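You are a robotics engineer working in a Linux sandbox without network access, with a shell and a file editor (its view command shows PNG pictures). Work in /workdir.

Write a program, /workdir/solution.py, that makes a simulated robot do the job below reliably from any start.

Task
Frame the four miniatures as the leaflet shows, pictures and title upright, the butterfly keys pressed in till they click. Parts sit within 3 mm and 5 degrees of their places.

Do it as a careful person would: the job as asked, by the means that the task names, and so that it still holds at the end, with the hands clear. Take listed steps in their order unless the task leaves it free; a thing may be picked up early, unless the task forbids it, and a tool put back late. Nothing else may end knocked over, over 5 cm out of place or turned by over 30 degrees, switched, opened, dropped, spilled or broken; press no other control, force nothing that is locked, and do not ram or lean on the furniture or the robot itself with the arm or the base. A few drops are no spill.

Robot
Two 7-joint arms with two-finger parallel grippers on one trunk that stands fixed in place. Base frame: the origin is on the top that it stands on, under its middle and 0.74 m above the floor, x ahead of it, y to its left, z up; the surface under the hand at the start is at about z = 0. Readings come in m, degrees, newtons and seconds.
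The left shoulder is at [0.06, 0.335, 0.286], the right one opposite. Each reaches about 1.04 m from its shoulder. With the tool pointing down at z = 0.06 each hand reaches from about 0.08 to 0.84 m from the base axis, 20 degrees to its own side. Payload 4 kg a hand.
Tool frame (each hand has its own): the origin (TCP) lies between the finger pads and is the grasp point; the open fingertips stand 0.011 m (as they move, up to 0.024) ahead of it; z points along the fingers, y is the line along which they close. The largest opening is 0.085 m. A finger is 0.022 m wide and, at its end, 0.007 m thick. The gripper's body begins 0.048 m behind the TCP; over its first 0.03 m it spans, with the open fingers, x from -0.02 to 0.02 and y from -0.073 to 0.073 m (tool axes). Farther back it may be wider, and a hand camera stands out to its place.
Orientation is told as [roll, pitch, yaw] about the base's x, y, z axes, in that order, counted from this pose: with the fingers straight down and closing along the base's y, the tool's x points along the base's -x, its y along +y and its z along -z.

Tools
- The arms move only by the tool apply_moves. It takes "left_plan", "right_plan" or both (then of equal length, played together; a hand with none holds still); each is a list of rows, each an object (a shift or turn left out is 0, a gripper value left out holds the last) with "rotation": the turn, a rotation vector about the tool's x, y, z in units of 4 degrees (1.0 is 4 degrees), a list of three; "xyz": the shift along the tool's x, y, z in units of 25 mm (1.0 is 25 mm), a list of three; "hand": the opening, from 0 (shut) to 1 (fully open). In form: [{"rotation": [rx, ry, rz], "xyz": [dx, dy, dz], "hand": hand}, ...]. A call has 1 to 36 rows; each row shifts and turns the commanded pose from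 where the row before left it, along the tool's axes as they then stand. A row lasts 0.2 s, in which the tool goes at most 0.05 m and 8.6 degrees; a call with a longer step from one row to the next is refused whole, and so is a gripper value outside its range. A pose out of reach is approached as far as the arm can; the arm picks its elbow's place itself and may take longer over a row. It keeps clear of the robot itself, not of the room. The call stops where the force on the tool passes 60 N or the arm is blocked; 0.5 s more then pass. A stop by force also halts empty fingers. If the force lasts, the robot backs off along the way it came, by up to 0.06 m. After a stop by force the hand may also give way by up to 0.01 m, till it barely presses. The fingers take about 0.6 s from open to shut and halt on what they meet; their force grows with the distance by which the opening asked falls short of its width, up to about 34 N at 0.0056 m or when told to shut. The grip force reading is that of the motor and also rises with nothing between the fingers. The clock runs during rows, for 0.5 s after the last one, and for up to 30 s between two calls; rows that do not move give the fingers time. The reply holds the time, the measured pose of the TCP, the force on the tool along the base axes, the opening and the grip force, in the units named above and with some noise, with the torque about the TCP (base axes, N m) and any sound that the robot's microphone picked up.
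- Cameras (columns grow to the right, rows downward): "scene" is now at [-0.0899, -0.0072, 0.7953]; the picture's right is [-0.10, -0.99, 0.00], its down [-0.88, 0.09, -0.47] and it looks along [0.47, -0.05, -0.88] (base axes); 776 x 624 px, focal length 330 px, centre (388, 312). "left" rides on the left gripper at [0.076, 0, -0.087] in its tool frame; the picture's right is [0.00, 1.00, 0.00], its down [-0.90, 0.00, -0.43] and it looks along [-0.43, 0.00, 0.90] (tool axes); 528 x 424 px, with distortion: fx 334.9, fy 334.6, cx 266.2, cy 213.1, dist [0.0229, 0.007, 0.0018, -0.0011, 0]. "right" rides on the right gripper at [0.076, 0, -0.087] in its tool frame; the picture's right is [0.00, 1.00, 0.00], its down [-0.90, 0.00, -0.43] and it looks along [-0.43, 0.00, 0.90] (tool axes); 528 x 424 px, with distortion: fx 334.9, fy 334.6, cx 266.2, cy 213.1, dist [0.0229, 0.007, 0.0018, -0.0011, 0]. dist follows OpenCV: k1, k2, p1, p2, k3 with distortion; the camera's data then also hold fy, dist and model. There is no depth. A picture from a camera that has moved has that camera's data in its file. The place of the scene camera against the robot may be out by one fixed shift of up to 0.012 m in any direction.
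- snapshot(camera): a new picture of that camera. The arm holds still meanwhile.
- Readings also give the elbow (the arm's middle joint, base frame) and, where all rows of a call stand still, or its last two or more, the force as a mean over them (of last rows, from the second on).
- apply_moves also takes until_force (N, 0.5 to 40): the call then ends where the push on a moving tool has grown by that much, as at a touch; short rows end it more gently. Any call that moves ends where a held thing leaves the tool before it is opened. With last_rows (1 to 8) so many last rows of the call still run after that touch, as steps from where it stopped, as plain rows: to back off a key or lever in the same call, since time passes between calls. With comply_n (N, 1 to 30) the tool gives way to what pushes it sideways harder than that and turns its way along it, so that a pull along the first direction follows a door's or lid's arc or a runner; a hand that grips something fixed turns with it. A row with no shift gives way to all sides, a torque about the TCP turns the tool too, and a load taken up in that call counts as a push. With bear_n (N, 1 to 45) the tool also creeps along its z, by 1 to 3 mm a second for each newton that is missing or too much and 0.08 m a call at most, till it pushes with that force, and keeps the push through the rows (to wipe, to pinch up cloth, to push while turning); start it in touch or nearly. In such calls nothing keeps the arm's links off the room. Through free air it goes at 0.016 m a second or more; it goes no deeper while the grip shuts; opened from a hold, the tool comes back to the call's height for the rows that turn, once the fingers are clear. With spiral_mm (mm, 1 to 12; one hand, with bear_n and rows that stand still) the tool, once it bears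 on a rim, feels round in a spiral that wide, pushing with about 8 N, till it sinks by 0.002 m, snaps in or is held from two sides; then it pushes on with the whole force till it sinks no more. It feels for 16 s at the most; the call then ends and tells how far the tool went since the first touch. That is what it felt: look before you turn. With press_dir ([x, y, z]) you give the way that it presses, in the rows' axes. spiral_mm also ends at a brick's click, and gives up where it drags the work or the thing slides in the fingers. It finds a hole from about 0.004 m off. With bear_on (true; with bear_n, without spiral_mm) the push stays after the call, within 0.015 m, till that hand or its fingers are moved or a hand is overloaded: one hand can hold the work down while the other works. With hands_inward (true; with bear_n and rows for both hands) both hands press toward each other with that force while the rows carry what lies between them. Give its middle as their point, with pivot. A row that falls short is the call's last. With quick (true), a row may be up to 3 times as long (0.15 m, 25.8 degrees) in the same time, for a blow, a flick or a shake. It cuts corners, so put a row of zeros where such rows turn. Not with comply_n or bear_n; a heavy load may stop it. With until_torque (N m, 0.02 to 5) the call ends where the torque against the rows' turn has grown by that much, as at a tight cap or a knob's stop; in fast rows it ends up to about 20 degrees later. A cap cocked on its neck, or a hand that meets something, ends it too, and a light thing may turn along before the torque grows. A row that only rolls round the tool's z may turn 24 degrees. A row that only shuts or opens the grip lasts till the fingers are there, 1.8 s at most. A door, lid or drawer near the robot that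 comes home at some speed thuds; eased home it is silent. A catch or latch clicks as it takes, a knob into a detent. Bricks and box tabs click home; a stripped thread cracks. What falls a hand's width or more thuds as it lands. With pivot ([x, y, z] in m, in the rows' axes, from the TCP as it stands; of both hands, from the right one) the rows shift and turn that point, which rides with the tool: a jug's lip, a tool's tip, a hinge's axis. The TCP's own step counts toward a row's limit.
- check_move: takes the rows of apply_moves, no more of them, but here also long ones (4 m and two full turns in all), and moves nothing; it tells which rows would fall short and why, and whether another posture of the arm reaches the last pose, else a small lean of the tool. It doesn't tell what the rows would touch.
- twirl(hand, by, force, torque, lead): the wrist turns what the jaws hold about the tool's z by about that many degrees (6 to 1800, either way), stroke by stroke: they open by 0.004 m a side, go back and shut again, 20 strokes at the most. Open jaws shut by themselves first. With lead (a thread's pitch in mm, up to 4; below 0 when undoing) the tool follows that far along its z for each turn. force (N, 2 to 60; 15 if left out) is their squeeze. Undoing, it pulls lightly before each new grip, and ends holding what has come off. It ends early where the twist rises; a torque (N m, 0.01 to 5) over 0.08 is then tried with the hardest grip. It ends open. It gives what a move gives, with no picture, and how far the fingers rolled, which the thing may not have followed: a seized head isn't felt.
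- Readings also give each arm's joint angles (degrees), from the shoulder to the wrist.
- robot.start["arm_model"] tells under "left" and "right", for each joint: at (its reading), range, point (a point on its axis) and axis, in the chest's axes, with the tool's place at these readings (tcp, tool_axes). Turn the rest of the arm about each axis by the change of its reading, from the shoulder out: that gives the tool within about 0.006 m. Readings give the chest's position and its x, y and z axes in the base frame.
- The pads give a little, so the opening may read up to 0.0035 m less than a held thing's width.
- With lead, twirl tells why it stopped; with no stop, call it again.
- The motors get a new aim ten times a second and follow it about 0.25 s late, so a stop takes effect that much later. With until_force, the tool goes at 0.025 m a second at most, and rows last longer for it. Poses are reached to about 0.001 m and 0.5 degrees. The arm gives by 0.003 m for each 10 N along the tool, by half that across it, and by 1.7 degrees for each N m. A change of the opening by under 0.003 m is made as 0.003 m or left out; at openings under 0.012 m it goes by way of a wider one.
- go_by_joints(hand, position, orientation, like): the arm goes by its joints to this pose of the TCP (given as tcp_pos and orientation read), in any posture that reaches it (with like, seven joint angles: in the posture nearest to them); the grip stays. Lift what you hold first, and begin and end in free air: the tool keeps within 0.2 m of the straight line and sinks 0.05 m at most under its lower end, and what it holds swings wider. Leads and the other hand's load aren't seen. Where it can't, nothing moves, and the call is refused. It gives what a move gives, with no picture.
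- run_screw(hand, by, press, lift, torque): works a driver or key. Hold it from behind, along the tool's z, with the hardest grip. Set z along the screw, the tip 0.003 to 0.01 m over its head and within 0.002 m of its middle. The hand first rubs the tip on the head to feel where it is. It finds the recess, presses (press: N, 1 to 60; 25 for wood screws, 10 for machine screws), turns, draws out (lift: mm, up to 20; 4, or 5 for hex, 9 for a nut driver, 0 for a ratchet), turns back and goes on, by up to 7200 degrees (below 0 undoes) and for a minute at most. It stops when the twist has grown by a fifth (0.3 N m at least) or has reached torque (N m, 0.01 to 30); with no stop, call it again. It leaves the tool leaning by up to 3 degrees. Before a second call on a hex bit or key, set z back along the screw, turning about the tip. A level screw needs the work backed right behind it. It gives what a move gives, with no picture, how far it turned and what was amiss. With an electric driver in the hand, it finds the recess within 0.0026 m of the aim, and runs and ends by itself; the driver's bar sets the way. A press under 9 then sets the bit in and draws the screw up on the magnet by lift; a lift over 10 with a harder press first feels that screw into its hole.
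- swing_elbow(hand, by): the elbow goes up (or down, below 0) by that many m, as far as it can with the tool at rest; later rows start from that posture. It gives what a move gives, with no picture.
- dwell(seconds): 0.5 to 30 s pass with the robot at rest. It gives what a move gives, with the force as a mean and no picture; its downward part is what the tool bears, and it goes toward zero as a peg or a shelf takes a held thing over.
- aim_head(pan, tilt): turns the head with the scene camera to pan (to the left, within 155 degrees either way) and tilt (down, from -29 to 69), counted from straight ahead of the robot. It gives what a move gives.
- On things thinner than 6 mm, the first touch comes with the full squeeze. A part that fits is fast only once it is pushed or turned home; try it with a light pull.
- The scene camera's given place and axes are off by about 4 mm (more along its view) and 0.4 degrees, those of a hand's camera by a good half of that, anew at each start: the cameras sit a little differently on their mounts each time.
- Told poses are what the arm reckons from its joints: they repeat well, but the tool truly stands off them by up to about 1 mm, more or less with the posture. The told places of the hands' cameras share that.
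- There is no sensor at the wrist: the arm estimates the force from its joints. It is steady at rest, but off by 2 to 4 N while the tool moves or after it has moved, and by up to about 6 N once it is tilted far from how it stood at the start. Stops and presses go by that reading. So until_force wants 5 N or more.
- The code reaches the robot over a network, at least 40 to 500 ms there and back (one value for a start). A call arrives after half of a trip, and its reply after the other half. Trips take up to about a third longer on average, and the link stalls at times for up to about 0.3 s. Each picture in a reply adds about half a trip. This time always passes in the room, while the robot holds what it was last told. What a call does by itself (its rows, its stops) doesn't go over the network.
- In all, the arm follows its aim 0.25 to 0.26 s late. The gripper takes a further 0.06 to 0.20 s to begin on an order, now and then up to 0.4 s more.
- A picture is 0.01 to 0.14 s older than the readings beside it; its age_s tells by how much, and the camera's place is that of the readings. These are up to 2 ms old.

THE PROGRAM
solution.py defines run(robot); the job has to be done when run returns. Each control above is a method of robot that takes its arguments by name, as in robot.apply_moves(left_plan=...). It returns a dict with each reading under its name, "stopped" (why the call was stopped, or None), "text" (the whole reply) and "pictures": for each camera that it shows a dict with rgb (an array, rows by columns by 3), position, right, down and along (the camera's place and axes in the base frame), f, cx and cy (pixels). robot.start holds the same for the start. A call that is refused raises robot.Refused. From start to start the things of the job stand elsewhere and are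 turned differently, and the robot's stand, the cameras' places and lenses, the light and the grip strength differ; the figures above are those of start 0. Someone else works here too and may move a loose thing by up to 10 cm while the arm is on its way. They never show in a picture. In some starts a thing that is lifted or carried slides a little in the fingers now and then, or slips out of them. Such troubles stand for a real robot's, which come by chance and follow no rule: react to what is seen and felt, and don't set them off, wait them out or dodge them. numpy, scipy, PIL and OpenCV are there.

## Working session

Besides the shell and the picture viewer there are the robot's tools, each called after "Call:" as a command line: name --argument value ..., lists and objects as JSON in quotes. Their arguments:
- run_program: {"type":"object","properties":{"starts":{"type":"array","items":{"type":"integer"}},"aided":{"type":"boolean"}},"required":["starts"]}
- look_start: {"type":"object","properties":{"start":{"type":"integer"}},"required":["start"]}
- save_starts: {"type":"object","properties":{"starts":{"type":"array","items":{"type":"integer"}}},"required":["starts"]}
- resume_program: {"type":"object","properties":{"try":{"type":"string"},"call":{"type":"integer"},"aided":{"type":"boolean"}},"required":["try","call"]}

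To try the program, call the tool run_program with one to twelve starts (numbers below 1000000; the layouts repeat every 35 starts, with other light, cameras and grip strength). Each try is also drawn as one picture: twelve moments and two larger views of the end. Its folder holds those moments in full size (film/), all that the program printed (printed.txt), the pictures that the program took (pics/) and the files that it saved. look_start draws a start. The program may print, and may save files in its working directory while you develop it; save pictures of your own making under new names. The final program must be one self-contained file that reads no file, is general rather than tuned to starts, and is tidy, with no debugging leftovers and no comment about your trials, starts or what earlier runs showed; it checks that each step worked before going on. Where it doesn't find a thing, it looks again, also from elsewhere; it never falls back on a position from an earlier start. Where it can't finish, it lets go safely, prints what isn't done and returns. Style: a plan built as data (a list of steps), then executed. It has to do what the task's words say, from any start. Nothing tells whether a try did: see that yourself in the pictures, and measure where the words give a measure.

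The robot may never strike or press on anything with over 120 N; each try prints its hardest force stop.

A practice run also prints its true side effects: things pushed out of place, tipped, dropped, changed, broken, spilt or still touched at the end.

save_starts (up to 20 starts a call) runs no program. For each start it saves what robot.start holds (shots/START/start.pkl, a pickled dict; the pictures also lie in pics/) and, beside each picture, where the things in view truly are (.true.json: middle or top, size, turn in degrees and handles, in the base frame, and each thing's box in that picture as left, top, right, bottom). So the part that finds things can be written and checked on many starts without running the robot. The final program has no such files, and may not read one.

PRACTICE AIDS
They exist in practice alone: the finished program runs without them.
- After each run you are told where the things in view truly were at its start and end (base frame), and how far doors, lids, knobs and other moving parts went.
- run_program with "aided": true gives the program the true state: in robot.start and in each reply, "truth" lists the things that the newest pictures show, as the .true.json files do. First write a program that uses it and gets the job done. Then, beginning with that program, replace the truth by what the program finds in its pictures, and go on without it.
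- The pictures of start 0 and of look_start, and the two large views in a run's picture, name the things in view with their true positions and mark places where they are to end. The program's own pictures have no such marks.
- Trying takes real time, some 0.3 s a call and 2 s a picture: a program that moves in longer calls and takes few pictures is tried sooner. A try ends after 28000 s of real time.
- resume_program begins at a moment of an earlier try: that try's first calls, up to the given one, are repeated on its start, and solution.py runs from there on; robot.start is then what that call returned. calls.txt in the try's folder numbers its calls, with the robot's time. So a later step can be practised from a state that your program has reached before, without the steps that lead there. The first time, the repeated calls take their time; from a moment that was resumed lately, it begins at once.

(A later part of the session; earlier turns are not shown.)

```bash
cd /workdir && cat parts/d_arms.py parts/e_kinds.py
```

```text
# ---------------------------------------------------------------- the arms

HANDS = ('left', 'right')
SIDE = {'left': 1, 'right': -1}
JOINT_SIGNS = {'left': np.array([-1, 1, 1, 1, 1, 1, 1]), 'right': np.array([1, 1, -1, 1, -1, 1, -1])}
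UPPER_ARM, FOREARM, WRIST_TO_TCP = 420.8, 314.4, 309.5
JOINT_LOW = np.array([-165, 5, -165, 10, -165, 8, -165])
JOINT_HIGH = np.array([165, 120, 165, 141, 165, 112, 165])
SWIVELS = (20, 0, 40, -20, 60)
DOWN = pose(pitch=180)
FULL_OPENING = 85.0
SAFE_HEIGHT = 54.0


def other(hand):
    return HANDS[1 - HANDS.index(hand)]


def shoulder(hand):
    return np.array([60.0, 330.0 * SIDE[hand], 286.0])


def fingertip(opening):
    """How far the fingertips stand ahead of the TCP."""
    return float(np.interp(opening, (0, 14, 32, 42, 56, 68, 85), (23.6, 24.1, 23.1, 22.0, 19.6, 16.5, 10.7)))


def finger_solids(opening):
    """The corners of both fingers' pads, backings and links in the tool's frame."""
    tip, inner = fingertip(opening), opening / 2
    return [box((-reach, reach), (side * (inner + near), side * (inner + far)), (back, front))
            for side in (1, -1) for reach, near, far, back, front in
            ((11, 0, 7, tip - 38, tip), (8, 7, 13, tip - 38, tip - 4), (15, 0, 25, -60, tip - 32), (20, 8, 75, -65, tip - 50))]


def bend(turn, lean):
    return pose(pitch=lean, yaw=turn)[:3, :3]


def arm_at(hand, joints):
    """The elbow's place and the tool's pose at these joint angles."""
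    a = joints * JOINT_SIGNS[hand]
    upper = bend(a[0], a[1])
    fore = upper @ bend(a[2], a[3])
    elbow = shoulder(hand) + UPPER_ARM * upper[:, 2]
    T = np.eye(4)
    T[:3, :3] = fore @ bend(a[4], a[5]) @ bend(a[6] + 180, 0)
    T[:3, 3] = elbow + FOREARM * fore[:, 2] + WRIST_TO_TCP * T[:3, 2]
    return elbow, T


def joints_for(hand, T, swivel):
    """The joint angles for a tool pose with the elbow swung outward by `swivel`, or None."""
    reach = T[:3, 3] - WRIST_TO_TCP * T[:3, 2] - shoulder(hand)
    length = np.linalg.norm(reach)
    if not 200 < length < UPPER_ARM + FOREARM:
        return None
    axis = reach / length
    up = np.array([0, 0, 1]) - axis * axis[2]
    up /= np.linalg.norm(up)
    outward = SIDE[hand] * np.array([-axis[1], axis[0], 0]) / np.hypot(axis[0], axis[1])
    ahead = (UPPER_ARM ** 2 - FOREARM ** 2 + length ** 2) / (2 * length)
    swing = math.radians(swivel)
    elbow = axis * ahead + math.sqrt(UPPER_ARM ** 2 - ahead ** 2) * (up * math.cos(swing) + outward * math.sin(swing))
    angles, axes = [], np.eye(3)
    for link in (elbow, reach - elbow, T[:3, 2]):
        x, y, z = axes.T @ link
        angles += [math.degrees(math.atan2(y, x)), math.degrees(math.atan2(math.hypot(x, y), z))]
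        axes = axes @ bend(*angles[-2:])
    x, y, _ = axes.T @ -T[:3, 0]
    joints = np.array(angles + [math.degrees(math.atan2(y, x))]) * JOINT_SIGNS[hand]
    return joints if np.all((joints >= JOINT_LOW) & (joints <= JOINT_HIGH)) else None


def balls_between(a, b, radius):
    count = max(2, math.ceil(math.dist(a, b) / radius) + 1)
    return np.column_stack([np.linspace(a, b, count), np.full(count, radius)])


def moved_balls(T, balls):
    return np.column_stack([carry(T, balls[:, :3]), balls[:, 3]])


def hand_balls(opening):
    """Balls (x, y, z, radius) in the tool's frame that cover the hand, its camera and the wrist."""
    tip, inner = fingertip(opening), opening / 2
    halves = [(0, inner + 5, tip - 10, 12), (0, inner + 9, tip - 34, 17), (0, 42 + inner / 5, -52, 23), (42, 22, -152, 30)]
    return np.array([(x, side * y, z, radius) for x, y, z, radius in halves for side in (1, -1)]
                    + [(0, 0, -65, 30), (0, 0, -105, 42), (76, 0, -98, 28), (45, 0, -120, 25)]
                    + [(0, 0, z, 47) for z in (-155, -205, -255, -305)])


def arm_balls(hand, elbow, T, tool_balls):
    """Balls round the tool, then round the forearm and the outer part of the upper arm."""
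    wrist = T[:3, 3] - WRIST_TO_TCP * T[:3, 2]
    return np.vstack([moved_balls(T, tool_balls), balls_between(wrist, elbow, 50),
                      balls_between(elbow, (elbow + 2 * shoulder(hand)) / 3, 52)])


MAST = np.vstack([balls_between((0, 0, 10), (0, 0, 70), 50), balls_between((-85, 0, 105), (48, 0, 105), 28),
                  balls_between((-10, 0, 115), (-100, 0, 770), 34), [(-95, 0, 800, 70)]])


def base_balls(hand):
    x, y, z = shoulder(hand)
    return np.vstack([balls_between((x, y, 10), (x, y, 220), 50), [(x, y, z, 68)]])


def parked(hand):
    """The pose and joint angles in which an arm waits, high and out at its own side."""
    outward = pose(*shoulder(hand)[:2], yaw=70 * SIDE[hand])
    T = outward @ pose(390, 0, 370, yaw=180) @ DOWN
    return T, joints_for(hand, T, 0)


class Room:
    """What an arm has to keep clear of while the other one waits."""

    def __init__(self, board, leaflet, waiting=None, pan=0.0):
        self.board, self.leaflet = board, leaflet
        self.robot = {}
        for hand in HANDS:
            idle = other(hand)
            elbow, T = arm_at(idle, parked(idle)[1] if waiting is None else waiting[idle])
            self.robot[hand] = np.vstack([moved_balls(pose(yaw=pan), MAST), base_balls(hand), base_balls(idle),
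                                          arm_balls(idle, elbow, T, hand_balls(FULL_OPENING))])

    def clearance(self, hand, joints, tool_balls, shift=0.0):
        elbow, T = arm_at(hand, joints)
        T[:3, 3] += shift
        balls = arm_balls(hand, elbow, T, tool_balls)
        centres, fixed = balls[:, :3], self.robot[hand]
        gaps = [(np.linalg.norm(centres[:, None] - fixed[:, :3], axis=2) - fixed[:, 3]).min(axis=1)]
        x, y, z = carry(inv(self.leaflet), centres).T
        solids = [(abs(x) - 210, 0.47 * z - 0.88 * (y + 12), z - 265)]
        x, y, z = carry(inv(self.board), centres).T
        solids += [(670 - abs(x), z - 270), (530 - abs(x), 270 - y, z - 220), (440 - y,)]  # bench ends, back corners, wall
        gaps += [np.linalg.norm(np.maximum(solid, 0), axis=0) for solid in solids]
        return (np.min(gaps, axis=0) - balls[:, 3]).min()

    def posture(self, hand, poses, tool_balls):
        """The cost and the joint angles at the first pose of the best way to reach all these poses."""
        best = (math.inf, None)
        for rank, swivel in enumerate(SWIVELS):
            cost, found = 0.5 * rank, []
            for T in poses:
                joints = joints_for(hand, T, swivel) if cost < best[0] else None
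                gap = -1 if joints is None else self.clearance(hand, joints, tool_balls)
                if gap < 2:
                    break
                slack = np.minimum(joints - JOINT_LOW, JOINT_HIGH - joints) / (25, 8, 25, 12, 25, 10, 25)
                cost += 4 * max(0, 1 - gap / 25) + 1.5 * np.maximum(0, 1 - slack).sum()
                found.append(joints)
            if len(found) == len(poses) and cost < best[0]:
                best = (cost, found[0])
        return best

    def passable(self, hand, start, goal, tool_balls):
        """Whether the arm can turn its joints evenly from one (pose, joints) to another."""
        (A, from_joints), (B, to_joints) = start, goal
        error = A[:3, 3] - arm_at(hand, from_joints)[1][:3, 3]
        bottom = [(moved_balls(T, tool_balls) @ (0, 0, 1, -1)).min() for T in (A, B)]
        room = min(12, *(self.clearance(hand, q, tool_balls, e) - 3 for q, e in ((from_joints, error), (to_joints, 0))))
        for share in np.linspace(0, 1, 4 + int(abs(to_joints - from_joints).max() / 8))[1:-1]:
            joints, shift = from_joints + (to_joints - from_joints) * share, error * (1 - share)
            T = pose(*shift) @ arm_at(hand, joints)[1]
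            if ((moved_balls(T, tool_balls) @ (0, 0, 1, -1)).min() < min(SAFE_HEIGHT, min(bottom) - 3)
                    or T[2, 3] < min(A[2, 3], B[2, 3]) - 30
                    or math.dist(T[:3, 3], A[:3, 3] + (B[:3, 3] - A[:3, 3]) * share) > 140
                    or self.clearance(hand, joints, tool_balls, shift) < room):
                return False
        return True

    def route(self, hand, start, goal, tool_balls, lift=0, depth=3):
        """The stops (pose, joints) on a free way to the goal, or None; `lift` asks for a detour."""
        if not lift and self.passable(hand, start, goal, tool_balls):
            return [goal]
        middle = (start[1] + goal[1]) / 2
        T = arm_at(hand, middle)[1]
        T[2, 3] = (start[0][2, 3] + goal[0][2, 3]) / 2 + lift
        inward = (self.board[:3, 3] - T[:3, 3]) * (1, 1, 0)
        tried = 0
        for rise, pull in ((8, 0), (60, 0), (8, 0.4), (140, 0), (60, 0.7), (240, 0), (140, 0.7), (330, 0.3)) if depth else ():
            via = pose(*(inward * pull + (0, 0, rise))) @ T
            options = [q for q in (joints_for(hand, via, swivel) for swivel in SWIVELS)
                       if q is not None and self.clearance(hand, q, tool_balls) > 15]
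            if options and tried < 3:
                tried += 1
                stop = (via, min(options, key=lambda q: abs(q - middle).sum()))
                first = self.route(hand, start, stop, tool_balls, 0, depth - 1)
                second = first and self.route(hand, stop, goal, tool_balls, 0, depth - 1)
                if second:
                    return first + second
        return None


# ---------------------------------------------------------------- parts and how to hold them

@dataclass(frozen=True, eq=False)
class Kind:
    name: str
    shape: Prism
    colour: str
    spins: dict             # turns of the hand about the part in which it can be gripped, with their costs
    tips: tuple             # heights of the fingertips above the part's underside, best first
    offsets: tuple          # places along the part at which it can be gripped, best first
    max_tilt: float
    period: int             # the turn after which its outline repeats
    look: tuple             # shift and turn of the tool, in its own axes, from the grip to the look
    hover: tuple            # from the seat to where it is measured: backward, inward, up
    entry: float            # height above the seat at which it first meets the frame
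    stop: float = 0.0       # height above the seat at which it is let go
    turns: tuple = (0,)     # turns in which it may sit
    tumbled: bool = False   # it has to be rolled over before it can be fitted
    roll: float = 70.0      # set down rolled this far, it tips onto its next face


MINIATURES = {colour: Kind(f'{colour} miniature', MINIATURE, colour, {0: 0, 90: 0, 180: 0, 270: 0}, (5, 7.5), (0, 9, -9), 20,
                           90, (0, 0, -95), (0, 0, 55), 3) for colour in ('green', 'yellow', 'red', 'blue')}
MOULDINGS = Kind('moulding', MOULDING, 'dark wood', {0: 0, 180: 0}, (8, 13), (10, 25, 45, -15), 40,
                 360, (15, 0, -130), (15, 50, 48), 10)
KEYS = Kind('butterfly key', KEY, 'pale wood', {90: 0, 270: 0, 0: 14, 180: 14}, (6, 7.5), (0,), 20,
            180, (0, 0, -80), (25, 0, 30), 9.5, stop=4, turns=(0, 180))
TITLE = Kind('title plate', PLATE, 'brass', {0: 0, 180: 0, 90: 18, 270: 18}, (2.5,), (0, 14, -14), 20,
             180, (0, 0, -80), (35, 30, 28), 9)
TUMBLED_KEYS = [replace(KEYS, shape=shape, tips=(2.5, 7.5, 10.5), max_tilt=40, turns=(0,), tumbled=True)
                for shape in (KEY_UPSIDE_DOWN, KEY_ON_SIDE, KEY_ON_END)]
TUMBLED_TITLES = [replace(TITLE, shape=shape, spins={90: 0, 270: 0}, tips=tips, max_tilt=40, tumbled=True)
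                  for shape, tips in ((PLATE, (1.5,)), (PLATE_ON_SIDE, (2.5, 7)))]
TUMBLED_MOULDINGS = [replace(MOULDINGS, shape=shape, tips=(17,), offsets=(0,), max_tilt=20, period=180, look=(0, 95, -135, 35),
                             tumbled=True, roll=48) for shape in (MOULDING_ON_SHORT_SIDE, MOULDING_ON_LONG_SIDE)]
WAYS_TO_LIE = {kind.name: [kind] + ways for kind, ways in
               ((KEYS, TUMBLED_KEYS), (TITLE, TUMBLED_TITLES), (MOULDINGS, TUMBLED_MOULDINGS))}
# How each kind is sought from high above: the steps in place and turn, and the least score.
SURVEY = ([(MOULDINGS, 3, 4, 0.68)] + [(kind, 3, 10, 0.82) for kind in MINIATURES.values()]
          + [(TITLE, 2, 8, 0.7), (KEYS, 2, 30, 0.9)])
TILT_COST = {0: 0, 10: 2, 20: 4, -10: 5, 30: 6, -20: 9, 40: 10}


@dataclass(eq=False)
class Part:
    """What is believed about a loose part."""
    kind: Kind
    pose: np.ndarray
    pinned: bool = None     # None until a moulding has been seen from near
    lost: bool = False      # it may lie somewhere near this pose, in any way
    sure: bool = False      # the face on which it lies has been seen from very near

    @property
    def askew(self):
        return self.pose[2, 3] > 1 or lean_of(self.pose) > 1


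@dataclass
class Grasp:
    tool: np.ndarray        # the tool's pose in the part's frame
    width: float            # of the part between the fingers
    opening: float          # of the fingers as they come down
    cost: float
    hand: str = None
    turn: int = 0           # of the part in its seat
    joints: np.ndarray = None       # at the look before the grip
    stopover: np.ndarray = None     # where the part is laid down, if it cannot go straight to its seat


def rolled(kind, T):
    """A part that lies at T, rolled about its length so that it stands on an edge."""
    middle = pose(z=kind.shape.height / 2)
    R = T @ middle @ pose(roll=kind.roll) @ inv(middle)
    return raised(R, -carry(R, kind.shape.corners)[:, 2].min())


def grip_pose(width, spin, tilt, offset, tip):
    """The tool's pose in a part's frame, with the lowest corner of the fingers at height `tip`."""
    height = tip + 11 * abs(math.sin(math.radians(tilt)))
    return pose(yaw=spin) @ pose(-offset, 0, height, pitch=tilt) @ DOWN @ pose(z=-fingertip(width))


def hand_overlap(T, width, opening, obstacles):
    """How deep the hand at pose T reaches into the bench or the (prism, pose) obstacles."""
    tip, outer = fingertip(width), opening / 2
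    points = carry(T, np.vstack([box((-11, 0, 11), (-outer - 7, -width / 2 - 1, width / 2 + 1, outer + 7), [tip]),
                                 box((-8, 8), (-outer - 13, outer + 13), [tip - 4]),
                                 box((-11, 11), (-outer - 7, outer + 7), (tip - 12, tip - 24)),
                                 box((-15, 15), (-outer - 22, outer + 22), [tip - 36]),
                                 box((-20, 20), (-50, 0, 50), [-48]), box([95], (-20, 20), [-80])]))
    worst = max(0.0, 1 - points[:, 2].min())
    for prism, place in obstacles:
        if math.dist(place[:2, 3], T[:2, 3]) < prism.radius + 130:
            local = carry(inv(place), points)
            local = local[local[:, 2] < prism.height + 1]
            worst = np.minimum(prism.depth(local) + 1.5, prism.height + 1 - local[:, 2]).max(initial=worst)
    return worst


def load_balls(kind, tool):
    """Balls in the tool's frame round a held part."""
    radius = kind.shape.height / 2
    ends = max(0, kind.shape.half[0] - radius)
    return moved_balls(inv(tool), balls_between((-ends, 0, radius), (ends, 0, radius), radius))


def hover_pose(kind, seat, tool):
    """Where the tool holds a part so that the camera sees both the part and its seat."""
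    backward, inward, up = kind.hover
    T = seat @ tool
    ahead = T[:3, 0] * (1, 1, 0)
    return pose(*(-backward * ahead / np.linalg.norm(ahead) + inward * seat[:3, 1] + (0, 0, up))) @ T


def grips(part, obstacles, failed):
    """The ways to grip a part, cheapest first."""
    kind, options = part.kind, []
    for spin, tilt, (rank, offset) in itertools.product(kind.spins, TILT_COST, enumerate(kind.offsets)):
        length, width = 2 * np.roll(kind.shape.half, spin // 90)
        if abs(tilt) <= kind.max_tilt and abs(offset) < length / 2:
            variants = []
            for (place, tip), (narrow, gap) in itertools.product(enumerate(kind.tips), enumerate((13, 7))):
                tool, opening = grip_pose(width, spin, tilt, offset, tip), min(width + gap, FULL_OPENING)
                overlap = hand_overlap(part.pose @ tool, width, opening, obstacles)
                repeats = sum(np.less(apart(part.pose @ tool, T), (6, 8)).all() for T in failed)
                variants.append(Grasp(tool, width, opening, kind.spins[spin] + TILT_COST[tilt] + 2 * rank + 1.5 * place
                                      + narrow + 8 * repeats + (12 + 3 * overlap) * (overlap > 0)))
            options.append(min(variants, key=lambda grasp: grasp.cost))
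    return sorted(options, key=lambda grasp: grasp.cost)


def choose_grasp(room, part, options, seat, joints_now, busy):
    """The cheapest of these grips with which one hand can take the part and put it at `seat`, or None."""
    kind, best = part.kind, None
    for grasp, hand in itertools.product(options, HANDS):
        cost = grasp.cost + 2 * (hand != busy)
        tilt, roll = np.degrees(np.arcsin((seat @ grasp.tool)[2, :2]))
        if best and cost >= best.cost or not -31 < tilt < 51 or abs(roll) > 5 and kind not in TUMBLED_MOULDINGS:
            continue
        grip, balls = part.pose @ grasp.tool, hand_balls(grasp.opening)
        pick, at_pick = room.posture(hand, [grip @ pose(*kind.look), grip], balls)
        for turn in kind.turns if at_pick is not None else ():
            goal = seat @ pose(yaw=turn)
            place, at_place = room.posture(hand, [hover_pose(kind, goal, grasp.tool), goal @ grasp.tool], balls)
            if at_place is not None:
                total = cost + pick + place + (abs(at_pick - joints_now[hand]).max() + abs(at_place - at_pick).max()) / 100
                if not best or total < best.cost:
                    best = replace(grasp, cost=total, hand=hand, turn=turn, joints=at_pick)
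    return best
```

```bash
cd /workdir && cat parts/f_motion.py parts/g_telling.py
```

```text
# ---------------------------------------------------------------- moving

class Trouble(Exception):
    """A step went wrong; it may be tried again."""


def tool_in(reading, hand):
    return pose(*(1000 * np.array(reading[f'{hand}_tcp_pos'])), *reading[f'{hand}_orientation']) @ DOWN


class Arms:
    """The robot's controls in mm and poses.  One hand works while the other is parked."""

    def __init__(self, robot):
        self.robot, self.reading = robot, robot.start
        self.camera = {hand: inv(tool_in(robot.start, hand)) @ told_pose(robot.start['pictures'][hand]) for hand in HANDS}
        self.room = None
        self.hand = None    # the one at work
        self.aim = None     # its commanded pose, from which rows count
        self.load = None    # (kind, the tool's pose in the part's frame) of what it holds
        self.width = None   # of what it holds
        self.fallen = []    # where the part that last slipped out of the fingers may be
        self.heard = ''

    @property
    def tool(self):
        return tool_in(self.reading, self.hand)

    @property
    def opening(self):
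        return 1000 * self.reading[f'{self.hand}_grip_width']

    @property
    def joints(self):
        return {hand: np.array(self.reading[f'{hand}_joint angles']) for hand in HANDS}

    @property
    def balls(self):
        return np.vstack([hand_balls(self.opening)] + ([load_balls(*self.load)] if self.load else []))

    def look(self):
        view = View(self.robot.snapshot(camera=self.hand)['pictures'][self.hand], self.tool @ self.camera[self.hand])
        for corners in finger_solids(self.opening):
            view.hide(carry(self.tool, corners))
        view.hide(carry(self.room.leaflet, LEAFLET))
        return view

    def note(self, reply):
        """Takes in a reply; tells whether the call was stopped."""
        before, self.reading = self.tool, reply
        if reply['stopped']:
            self.aim = self.tool
        self.heard += str(reply.get('heard', ''))
        if self.load and (self.opening < self.width - 4 or 'left the tool' in str(reply['stopped'])):
            kind, self.load, self.aim = self.load[0], None, self.tool
            way = math.dist(before[:2, 3], self.tool[:2, 3]) + 1
            self.fallen = [Part(kind, between(self.tool, before, min(back / way, 1)), lost=True)
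                           for back in np.arange(50, way + 100, 120)]
            raise Trouble(f'the {kind.name} slipped out of the fingers')
        return bool(reply['stopped'])

    def play(self, rows, **options):
        return self.note(self.robot.apply_moves(**{f'{self.hand}_plan': rows}, **options))

    def move(self, *poses, stride=30.0, opening=None, again=True, **options):
        """Goes straight through these poses; tells whether it was stopped on the way."""
        rows, path = [], [self.aim]
        for goal in poses:
            distance, angle = apart(path[-1], goal)
            for left in range(max(1, math.ceil(distance / stride), math.ceil(angle / 6)), 0, -1):
                now, then = path[-1], between(path[-1], goal, 1 / left)
                rows.append({'xyz': ((inv(now) @ then)[:3, 3] / 25).tolist(),
                             'rotation': (turn_between(now, then) / 4).tolist()})
                path.append(then)
        if opening is not None:
            rows[0]['hand'] = min(1.0, opening / FULL_OPENING)
        for first in range(0, len(rows), 36):
            stopped = self.play(rows[first:first + 36], **options)
            fell_short = 'out of reach' in self.reading['text']
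            if stopped:
                if 'as much as was asked' in self.reading['stopped'] and not fell_short:
                    self.aim = nearest_on(path[first:first + 37], self.tool[:3, 3])
                return True
            if fell_short:
                self.aim = self.tool
                if again:
                    return self.move(poses[-1], stride=stride / 2, again=False, **options)
                if apart(self.tool, poses[-1])[0] > 2:
                    raise Trouble('the arm cannot get there')
                return False
        self.aim = path[-1]
        return False

    def feel(self, *poses, force=8.0):
        """Goes slowly through these poses; tells whether it met something."""
        return self.move(*poses, stride=3.0, until_force=force)

    def bear(self, force, **options):
        """Presses straight down with this force."""
        self.play([{'xyz': [0, 0, 0]}] * 3, bear_n=force, press_dir=(-self.tool[2, :3]).tolist(), **options)
        self.aim = self.tool

    def set_fingers(self, opening):
        self.play([{'hand': float(np.clip(opening / FULL_OPENING, 0, 1))}, {'xyz': [0, 0, 0]}])

    def rise(self, height=SAFE_HEIGHT + 6):
        """Lifts the hand straight up till it and its load are this far above the bench."""
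        missing = height - (moved_balls(self.tool, self.balls) @ (0, 0, 1, -1)).min()
        if missing > 3:
            self.move(raised(self.aim, min(missing, 12)), raised(self.aim, missing), stride=15)

    def travel(self, goal, joints=None):
        """Takes the working hand through free air to a pose."""
        if joints is None:
            joints = self.room.posture(self.hand, [goal], self.balls)[1]
        if joints is None:
            raise Trouble('a pose is out of reach')
        self.rise()
        for lift in (0, 30, 120, 240):
            stops = self.room.route(self.hand, (self.tool, self.joints[self.hand]), (goal, joints), self.balls, lift)
            try:
                for T, like in stops or ():
                    orientation = Rotation.from_matrix((T @ DOWN)[:3, :3]).as_euler('xyz', degrees=True)
                    if self.note(self.robot.go_by_joints(hand=self.hand, position=(T[:3, 3] / 1000).tolist(),
                                                         orientation=orientation.tolist(), like=like.tolist())):
                        raise Trouble('the arm was stopped on its way')
                    self.aim = T
            except self.robot.Refused:
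                continue
            if stops:
                return
        raise Trouble('there is no free way for the arm')

    def easiest(self, options, balls):
        """Of several (hand, poses, cost), the hand, poses and first joint angles that take the least effort."""
        best = (math.inf, None)
        for hand, poses, cost in options:
            cost += 3 * (hand != self.hand)
            effort, joints = self.room.posture(hand, poses, balls) if cost < best[0] else (0, None)
            if joints is not None:
                cost += effort + abs(joints - self.joints[hand]).max() / 60
                best = min(best, (cost, (hand, poses, joints)), key=lambda choice: choice[0])
        if best[1] is None:
            raise Trouble('neither hand can get there')
        return best[1]

    def survey_from(self, point, height):
        """Two pictures of a point's surroundings, taken side by side by the hand that gets there best."""
        aims = [(tilt, pose(*point, yaw=yaw) @ pose(pitch=tilt) @ pose(z=height) @ DOWN)
                for tilt in (10, 25, -10, 40) for yaw in range(0, 360, 45)]
        hand, (first, second), joints = self.easiest([(hand, [T @ pose(y=-25), T @ pose(y=25)], abs(tilt - 10) / 8)
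                                                      for tilt, T in aims for hand in HANDS], hand_balls(FULL_OPENING))
        self.use(hand)
        self.open_wide()
        self.travel(first, joints)
        views = [self.look()]
        self.move(second)
        return views + [self.look()]

    def open_wide(self):
        if self.opening < FULL_OPENING - 5:
            self.rise()
            self.set_fingers(FULL_OPENING)

    def park(self):
        if self.hand:
            self.travel(*parked(self.hand))
        self.hand = None

    def use(self, hand):
        if hand != self.hand:
            self.park()
            self.hand = hand
            self.aim = self.tool


# ---------------------------------------------------------------- making things out

def blankness(view, T, start, end):
    """How bright a stretch of the plate's line of lettering is against the brass beside it."""
    along = np.arange(start, end, 0.4)
    line, beside = (view.brightness(T, along, across, PLATE.height).mean() for across in (np.arange(-2, 2.1, 0.5), (-6, -5, 5, 6)))
    return line / (beside + 1)


def shows_peg_holes(view, T):
    """Whether a moulding on its side has two dark dots, as far apart as the pegs, on its face towards y."""
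    face = view.brightness(T @ pose(y=MOULDING.height / 2, roll=90), np.arange(-85, 86), np.arange(13, 20), 0)
    darkest = cv2.blur(face, (3, 3)).min(axis=0)
    return np.maximum(darkest[:-100], darkest[100:]).min() < 0.68 * np.median(face)


def upright(view, kind, T):
    """The pose turned so that its y points to the top of the picture, the title or a moulding on its side."""
    def sky(T):
        across, band = np.arange(-24, 25, 2.0), np.arange(12, 25, 2.0)
        return view.brightness(T, across, band, MINIATURE.height).mean() - view.brightness(T, across, -band, MINIATURE.height).mean()

    def word_gap(T):
        return blankness(view, T, -7.6, -6)

    if kind.shape is MINIATURE:
        return max((T @ pose(yaw=turn) for turn in (0, 90, 180, 270)), key=sky)
    if kind in TUMBLED_MOULDINGS:
        facing = T @ pose(yaw=180 * (carry(inv(T), view.pose[:3, 3])[1] < 0))
        return facing @ pose(yaw=180 * shows_peg_holes(view, facing))
    return max((T, T @ pose(yaw=180)), key=word_gap) if kind is TITLE else T


def has_pins(view, T):
    """Whether something stands out from a moulding at both places of the pins."""
    def contrast(place):
        pin, beside = (view.sample(view.tones, view.project(carry(T @ place, points))) for points in
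                       (box((-1.5, 0, 1.5), (-1.5, 0, 1.5), (24, 27, 30)), box((-16, -12, 12, 16), (-2, 0, 2), [MOULDING.height])))
        return np.percentile(np.linalg.norm(pin - np.median(beside, axis=0), axis=1), 80)

    return bool(min(contrast(place) for _, place in PINS) > 0.2)


def likely_poses(view, kind, centre, half, floor, least):
    step, turn = max(1.0, kind.shape.radius / 50), min(10, round(300 / kind.shape.radius))
    found = sweep(view, kind.shape, kind.colour, centre, (half, half), step, range(0, kind.period, turn), floor, 3)
    return [T for score, T in found if score > least]


def right_face(view, kind, sighting):
    """Whether a flat plate shows its holes, and its lettering or its bare back as this kind does."""
    return (kind.shape is not PLATE or sighting.seen < 0.75
            or (blankness(view, sighting.pose, -26, 26) > 0.94) == kind.tumbled
            and refine([view], HOLES, sighting.pose, (0.5, 0.5, 0.05, 0.02, 0.02, 0.5), ()).support > 0.3)


def genuine(view, kind, sighting, least=None):
    """Whether a sighting has the edges, the colour, all the sides and the face of this kind of part."""
    return (sighting.support > (least or (0.68 if kind.name == KEYS.name else 0.56))
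            and sighting.seen > 0.75 * kind.tumbled
            and colour_share(view, kind.shape, kind.colour, sighting.pose) > 0.35
            and weakest_side(view, kind.shape, sighting.pose) > 0.22
            and right_face(view, kind, sighting))


def distinct(found):
    """The (kind, sighting) pairs, likeliest first, without those that overlap a likelier one."""
    def likelihood(pair):
        kind, sighting = pair
        return (sighting.support + 0.1 * (lean_of(sighting.pose) < 0.5) - 0.04 * kind.tumbled
                - 0.08 * (kind.shape in (KEY_ON_END, PLATE_ON_SIDE)))

    kept = []
    for kind, sighting in sorted(found, key=likelihood, reverse=True):
        face = carry(sighting.pose, kind.shape.face[::5])
        if all((better.shape.depth(carry(inv(seen.pose), face)) > -2).mean() < 0.15 for better, seen in kept):
            kept.append((kind, sighting))
    return kept


def ground_under(prism, T, obstacles, margin=0.0):
    """The heights of points on a prism's underside, and of the obstacles that reach `margin` beneath them."""
    points = carry(T, np.vstack([prism.feet[::2], prism.face[::12] * (1, 1, 0)]))
    ground = np.zeros(len(points))
    for obstacle, P in obstacles:
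        if math.dist(P[:2, 3], T[:2, 3]) < prism.radius + obstacle.radius:
            over = obstacle.depth(carry(inv(P), points)) > margin
            ground[over] = np.maximum(ground[over], P[2, 3] + obstacle.height)
    return points[:, 2], ground


def lying(view, prism, guess):
    """The fit of a part that lies on the bench.  One with sloping ends is also sought along its length."""
    fit = refine([view], prism, guess)
    if prism is not MOULDING_ON_LONG_SIDE or fit.support < 0.5:
        return fit
    return max((refine([view], prism, fit.pose @ pose(x), rings=()) for x in range(-40, 41, 4)), key=lambda s: s.support)


def resting(views, prism, guess, obstacles):
    """The fit of a part that lies on some of the obstacles, or None."""
    fit = refine(views, prism, refine(views[:1], prism, guess, ASKEW).pose, ASKEW)
    underside, ground = ground_under(prism, fit.pose, obstacles)
    if fit.seen < 0.8 or not ground.any() or abs((underside - ground).min()) > 11 or underside.min() < -4:
        return None
    if np.ptp(ground) == 0 and ground[0] > BOARD.height + 5:
        return refine(views, prism, pose(*fit.pose[:2, 3], ground[0], yaw=yaw_of(fit.pose)), rings=(3,))
    return fit


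def spot(views, kinds, centre, half, frame, supports=()):
    """The parts of these kinds, as (kind, sighting), that lie round `centre` beside the frame or on a support."""
    found = []
    for kind, floor in itertools.product(kinds, (0, 12, 26, 37) if supports else (0,)):
        for T in likely_poses(views[0], kind, centre, half, floor, 0.45):
            if floor == 0 and not ground_under(kind.shape, T, frame, 6)[1].any():
                found.append((kind, lying(views[0], kind.shape, T), None))
            if ground_under(kind.shape, T, supports, -3)[1].max() > max(0, floor - 5):
                found.append((kind, resting(views, kind.shape, T, supports), 0.78 if kind.tumbled else None))
    return distinct((kind, sighting) for kind, sighting, least in found if sighting and genuine(views[0], kind, sighting, least))


def solve_camera(views, tools, rough):
    """A hand camera's true pose on its tool and the board's pose, from pictures of the pegs."""
    centres, pixels = np.array([carry(T, (0, 0, 5)) for T in PEGS]), []
    for view in views:
        guess = sweep(view, BOARD, 'black', rough[:2, 3], (40, 40), 2, yaw_of(rough) + np.arange(-4, 5, 2), count=1)[0][1]
        pegs = refine([view], Group((PEG, T) for T in PEGS), raised(guess, BOARD.height), (6, 6, 8, 1, 1, 3), (4, 8), (0, -6, 6))
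        if pegs.support < 0.6:
            raise Trouble('the pegs are not to be seen')
        pixels.append(view.project(carry(pegs.pose, centres)))

    def misses(x):
        board = rough @ pose(x[6], x[7], yaw=x[8])
        return np.concatenate([(view.pixels(carry(inv(view.pose @ pose(*x[:6])) @ board, centres)) - at)[view.shows(at)].ravel() / 0.25
                               for view, at in zip(views, pixels)] + [x / (4, 4, 5, 0.4, 0.4, 0.4, 30, 30, 5)])

    x = least_squares(misses, np.zeros(9)).x
    return inv(tools[0]) @ views[0].pose @ pose(*x[:6]), rough @ pose(x[6], x[7], yaw=x[8])


def held_pose(view, kind, expected, tool):
    """A held part's pose.  The jaws fix it across; between them it may have slid down or swung."""
    jaws = pose(yaw=90 * round(yaw_of(inv(expected) @ tool @ DOWN) / 90))
    shape, guess = Group([(IN_HAND[kind.shape], inv(jaws))]), expected @ jaws
    across, twist = (0.1, 0.03) if kind is KEYS else (2, 1.0)
    starts = [(pose(x), (2, 0.1, 0.1)) for x in (0, -2, 2, -4, 4)] + [(pose(z=z), (0.03, 2, 0.03)) for z in (0, -2, -3.5, -5)]
    if kind is not KEYS:
        starts += [(pose(x, 0, z, pitch=pitch), (6, 5, 10)) for x in (0, -4, 4) for z in (0, -4) for pitch in (0, -5, 5)]

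    def likelihood(sighting):
        along, _, down = carry(inv(guess), sighting.pose[:3, 3])
        return sighting.support - 0.04 * max(0, abs(along) - 1) - 0.015 * abs(down) - 0.03 * lean_of(inv(guess) @ sighting.pose)

    best = max((refine([view], shape, guess @ start, (along, across, down, 0.1, swing, twist), (1.5,))
                for start, (along, down, swing) in starts), key=likelihood)
    return replace(best, pose=best.pose @ inv(jaws))
```

```bash
cd /workdir && sed -n 1,290p parts/h_job.py
```

```text
# ---------------------------------------------------------------- the job

@dataclass(eq=False)
class Place:
    """One part's place in the finished frame."""
    name: str
    kind: Kind
    seat: np.ndarray    # in the board's frame
    pinned: bool = False


class Job:
    def __init__(self, robot):
        self.robot, self.arms = robot, Arms(robot)
        self.board = {}             # its pose as each hand's camera measures it
        self.scene_shift = pose()   # corrects the scene camera's told place
        self.loose = []             # the parts that lie about
        self.struck_off = []        # parts taken off that list; nothing is laid down where they were
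        self.filled = []            # the places that have their part
        self.failed = []            # tool poses at which a grip went wrong
        self.clue = None            # where a part was last expected in vain
        self.upset = set()          # names of the kinds of which one may have tumbled
        self.roll_axis = (1, 0, 0)  # a tumbled key or plate is always rolled the same way round

    # ---- the bench

    def scene_view(self):
        picture = self.robot.snapshot(camera='scene')['pictures']['scene']
        return View(picture, self.scene_shift @ told_pose(picture))

    @staticmethod
    def find_leaflet(view, board):
        return sweep(view, LEAFLET_FOOT, 'paper', board[:2, 3] + (240, 0), (90, 150), 3, range(-110, -69, 2), count=1)[0][1]

    def find_frame(self):
        """Finds the frame and the leaflet roughly, and parks the arms."""
        arms, view = self.arms, self.scene_view()
        score, board = sweep(view, BOARD, 'black', (350, 0), (150, 400), 4, range(-135, -45, 5), count=1)[0]
        board = raised(refine([view], BOARD, board, rings=()).pose, BOARD.height)
        leaflet = self.find_leaflet(view, board)
        for hand in HANDS:
            arms.room = Room(board, leaflet, arms.joints)
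            arms.use(hand)
            arms.park()
        arms.room = Room(board, leaflet)
        if score < 1.0:
            raise Trouble('the frame back does not show well')

    def calibrate(self, hand):
        """Finds how the hand's camera really sits, and the board's pose, from two opposite views of the pegs."""
        arms, rough = self.arms, self.arms.room.board
        arms.use(hand)
        pairs = [[rough @ pose(yaw=yaw + turn) @ pose(-25, 0, 175, pitch=tilt) @ DOWN for turn in (0, 180)]
                 for tilt in (0, 10) for yaw in (0, 90, 180, 270)]

        def effort(pair):
            (first, a), (second, b) = (arms.room.posture(hand, [T], arms.balls) for T in pair)
            if a is None or b is None:
                return math.inf
            return (first + second + (abs(a - arms.joints[hand]).max() + abs(a - b).max()) / 100
                    + 20 * sum(np.allclose(T, F) for T in pair for F in self.failed))

        views, tools = [], []
        for T in min(pairs, key=effort):
            self.failed.append(T)
            arms.travel(T)
            views.append(arms.look())
            tools.append(arms.tool)
        arms.camera[hand], self.board[hand] = solve_camera(views, tools, rough)
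        self.failed.clear()
        if len(self.board) == 1:
            self.scene_shift = pose(*(self.board[hand][:2, 3] - rough[:2, 3]))
            arms.room = Room(self.board[hand], self.scene_shift @ arms.room.leaflet)

    def overviews(self):
        """Yields pictures of the bench: the scene camera's, then the parked hands' of what the arms hide from it."""
        self.arms.park()
        view, board = self.scene_view(), self.arms.room.board
        self.arms.room = Room(board, self.find_leaflet(view, board))
        yield view
        for hand in sorted(HANDS, key=lambda hand: -SIDE[hand] * board[1, 3]):
            self.arms.use(hand)
            self.arms.open_wide()
            self.arms.travel(*parked(hand))
            yield self.arms.look()

    def like(self, kind):
        return [part for part in self.loose if part.kind.name == kind.name]

    def missing(self, kind):
        return max(0, sum(place.kind is kind and place not in self.filled for place in PLACES) - len(self.like(kind)))

    def list_parts(self, view):
        """Adds the missing parts that show in an overview to the list of loose parts."""
        room = self.arms.room
        view.hide(carry(raised(room.board, -BOARD.height), JIG_BASE.corners), 1)
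        view.hide(carry(room.leaflet, LEAFLET), 1)
        for part in self.loose + self.struck_off:
            view.hide(carry(part.pose, part.kind.shape.corners), 1)
        for kind, step, turn, least in SURVEY:
            for score, T in sweep(view, kind.shape, kind.colour, (370, room.board[1, 3]), (340, 500), step,
                                  range(0, kind.period, turn), count=self.missing(kind)) if self.missing(kind) else ():
                if score > least:
                    self.loose.append(Part(kind, refine([view], kind.shape, T, (4, 4, 0.05, 0.02, 0.02, 15), ()).pose))
                    view.hide(carry(T, kind.shape.corners), 1)

    def survey(self):
        for view in self.overviews():
            self.list_parts(view)
            if not any(self.missing(place.kind) for place in PLACES):
                return

    def ways_to_lie(self, kind):
        return WAYS_TO_LIE.get(kind.name, [kind]) if kind.name in self.upset else [kind]

    def remember(self, view, kind, sighting):
        """Puts a part that a hand's camera has seen on the list, in place of older notes of it."""
        part = Part(kind, sighting.pose)
        self.struck_off = [old for old in self.struck_off if math.dist(old.pose[:2, 3], part.pose[:2, 3]) > 40]
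        for old in self.like(kind):
            distance = math.dist(old.pose[:2, 3], part.pose[:2, 3])
            if distance < 20:
                self.loose.remove(old)
                part.pinned = old.pinned
            if distance < 3 and old.sure:
                part.kind, part.sure = old.kind, True
        if sighting.seen > 0.75:
            part.pose, part.pinned = upright(view, kind, part.pose), has_pins(view, part.pose) if kind is MOULDINGS else None
        if part.kind in TUMBLED_KEYS + TUMBLED_TITLES and part.pose[:3, 0] @ self.roll_axis < 0:
            part.pose = part.pose @ pose(yaw=180)
        self.loose.append(part)
        return part

    def inspect(self, sought):
        """Renews the list of loose parts from a hand's picture; returns those like `sought` that show well."""
        view, centre = self.arms.look(), sought.pose[:2, 3].copy()
        for part in self.loose:
            if part is not sought and not part.askew and math.dist(part.pose[:2, 3], centre) < part.kind.shape.radius + 80:
                sighting = refine([view], part.kind.shape, part.pose, rings=(3,))
                if sighting.support > 0.6 and sighting.seen > 0.4:
                    part.pose = sighting.pose
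        self.struck_off.append(sought)
        found = spot([view], self.ways_to_lie(sought.kind), centre, 125, self.frame())
        parts = [(self.remember(view, kind, sighting), sighting) for kind, sighting in found]
        self.loose = [part for part in self.loose if part is not sought]
        return [part for part, sighting in parts if sighting.seen > 0.75]

    def scan(self, place, centre):
        """Looks round a point for a place's part, however it lies; tells whether one turned up."""
        kind, known = place.kind, len(self.loose) + len(self.filled)
        self.upset.add(kind.name)
        views = self.arms.survey_from((*centre, 10), 110 + kind.shape.radius / 2)
        if self.sits(views, place):
            self.filled.append(place)
        seats = [(self.board[self.arms.hand] @ full.seat)[:2, 3] for full in self.filled if full.kind is kind]
        for way, sighting in spot(views, self.ways_to_lie(kind), centre, 100, self.frame(), self.obstacles()):
            if all(math.dist(sighting.pose[:2, 3], seat) > 8 for seat in seats):
                self.remember(views[0], way, sighting)
        return len(self.loose) + len(self.filled) > known

    def trace_lost(self, place):
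        """Looks where a part was dropped or disturbed."""
        clues = [part.pose[:2, 3] for part in self.loose if part.lost]
        self.loose = [part for part in self.loose if not part.lost]
        for self.clue in clues:
            if self.scan(place, self.clue):
                return

    def searches(self, place):
        """Looks ever wider for a missing part, and yields after each look."""
        for view in self.overviews():
            self.list_parts(view)
            yield True
        middle = self.arms.room.board[1, 3]
        points = [(x, middle + y) for x in (130, 290, 450, 610) for y in (0, 170, -170, 340, -340, 510, -510)]
        if self.clue is not None:
            points = [self.clue] + sorted(points, key=lambda point: math.dist(point, self.clue))
        for point in points:
            with contextlib.suppress(Trouble):
                self.scan(place, point)
            yield True

    def frame(self):
        """The jig and the frame as it now stands, as (prism, pose)."""
        board = self.arms.room.board
        return ([(prism, raised(board, -BOARD.height)) for prism in (JIG_BASE, JIG_RIM, BOARD)]
                + [(place.kind.shape, board @ place.seat) for place in self.filled])

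    def obstacles(self, but=None):
        return self.frame() + [(part.kind.shape, part.pose) for part in self.loose if part is not but]

    def free_spots(self, kind, near, but=None):
        """Poses in which a part can lie on the bench with room for the fingers, the roomy and near ones first."""
        middle, radius = self.arms.room.board[1, 3], kind.shape.radius
        obstacles = self.obstacles(but) + [(part.kind.shape, part.pose) for part in self.struck_off]
        outline = kind.shape.points[::max(1, len(kind.shape.points) // 24)]
        step, turn = (20, 30) if radius > 100 else (40, 90)
        points = sorted(((x, middle + y) for x in range(170, 520, 45) for y in range(-400, 401, step)),
                        key=lambda point: math.dist(point, near))
        tight = []
        for point, yaw in itertools.product(points, range(0, 360, turn)):
            T = pose(*point, yaw=yaw)
            rim = carry(T, outline)
            if rim[:, 0].min() > 150 and rim[:, 0].max() < 530 and abs(rim[:, 1] - middle).max() < 440:
                room = min((-prism.depth(carry(inv(P), rim)).max() for prism, P in obstacles
                            if math.dist(point, P[:2, 3]) < prism.radius + radius + 40), default=40)
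                if room >= 40:
                    yield T
                elif room > 18:
                    tight.append(T)
        yield from tight

    def room_for_hand(self, T, opening, but):
        """Whether a hand that leans low over the bench at pose T is clear of all that lies there."""
        balls = moved_balls(T, hand_balls(opening))
        balls = balls[balls[:, 2] - balls[:, 3] < 42]
        return (abs(balls[:, 1] - self.arms.room.board[1, 3]).max() < 440 and balls[:, 0].max() < 560
                and all((prism.depth(carry(inv(P), balls[:, :3])) < -balls[:, 3]).all() for prism, P in self.obstacles(but)))

    # ---- taking a part

    def grasp_for(self, part, seat, but=None):
        options = grips(part, self.obstacles(but or part), self.failed)
        return choose_grasp(self.arms.room, part, options, seat, self.arms.joints, self.arms.hand)

    def onward(self, part, place, but=None):
        """A grasp that takes a part to its seat or, if it has tumbled, rolls it over; or None."""
        if not part.kind.tumbled:
            return self.grasp_for(part, self.arms.room.board @ place.seat, but)
        for T in itertools.islice(self.free_spots(part.kind, part.pose[:2, 3], but or part), 40):
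            T = rolled(part.kind, T)
            grasp = self.grasp_for(part, T, but)
            if grasp and self.room_for_hand(T @ grasp.tool, grasp.opening, but or part):
                return replace(grasp, stopover=T)
        return None

    def plan_grasp(self, part, place):
        """The grasp that takes the part on or, where that is awkward, to a stopover first; None if it is out of reach."""
        grasp = None if part.askew else self.onward(part, place)
        if not grasp or grasp.cost > 22:
            for T in itertools.islice(self.free_spots(part.kind, part.pose[:2, 3], part), 0, 120, 3):
                first = self.grasp_for(part, T)
                if first and grasp and first.cost + 8 > grasp.cost:
                    break
                if first and self.onward(Part(part.kind, T @ pose(yaw=first.turn)), place, part):
                    return replace(first, stopover=T @ pose(yaw=first.turn))
        return grasp

    def candidates(self, place):
        return [part for part in self.like(place.kind) if part.pinned in (None, place.pinned)]

    def select(self, place):
        """The loose part that suits this place best, with an eye on the places still to fill."""
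        parts = self.candidates(place)
        urgent = [part for part in parts if part.askew or part.kind.tumbled or part.pinned]
        if urgent or len(parts) == 1:
            return (urgent or parts)[-1]
        places = [place] + [p for p in PLACES if p is not place and p not in self.filled
                            and (p.kind, p.pinned) == (place.kind, place.pinned)]
        grasps = [[self.onward(part, p) for part in parts] for p in places[:len(parts)]]
        return parts[linear_sum_assignment([[grasp.cost if grasp else 60 for grasp in row] for row in grasps])[1][0]]

    def approach(self, place):
        """Brings a hand over a part for this place and looks at it; returns the part and the grasp.

        Returns None if the part turns out to sit in its place."""
        arms, searches, part, clear = self.arms, self.searches(place), None, []
        self.trace_lost(place)
        for _ in range(30):
            while place not in self.filled and not self.candidates(place):
                if not next(searches, False):
                    raise Trouble(f'no {place.kind.name} is to be found within reach')
            if place in self.filled:
                return None
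            part = part or self.select(place)
            grasp = self.plan_grasp(part, place)
            if grasp is None:
                self.loose.remove(part)
                self.struck_off.append(part)
                part = None
                continue
            look = part.pose @ grasp.tool @ pose(*part.kind.look)
            if (part in clear and grasp.hand == arms.hand and np.less(apart(arms.tool, look), (30, 25)).all()
                    and abs(grasp.joints - arms.joints[arms.hand]).max() < 60):
                return part, grasp
            arms.use(grasp.hand)
            arms.open_wide()
            arms.travel(look, grasp.joints)
            if part.askew:
                return part, grasp
```

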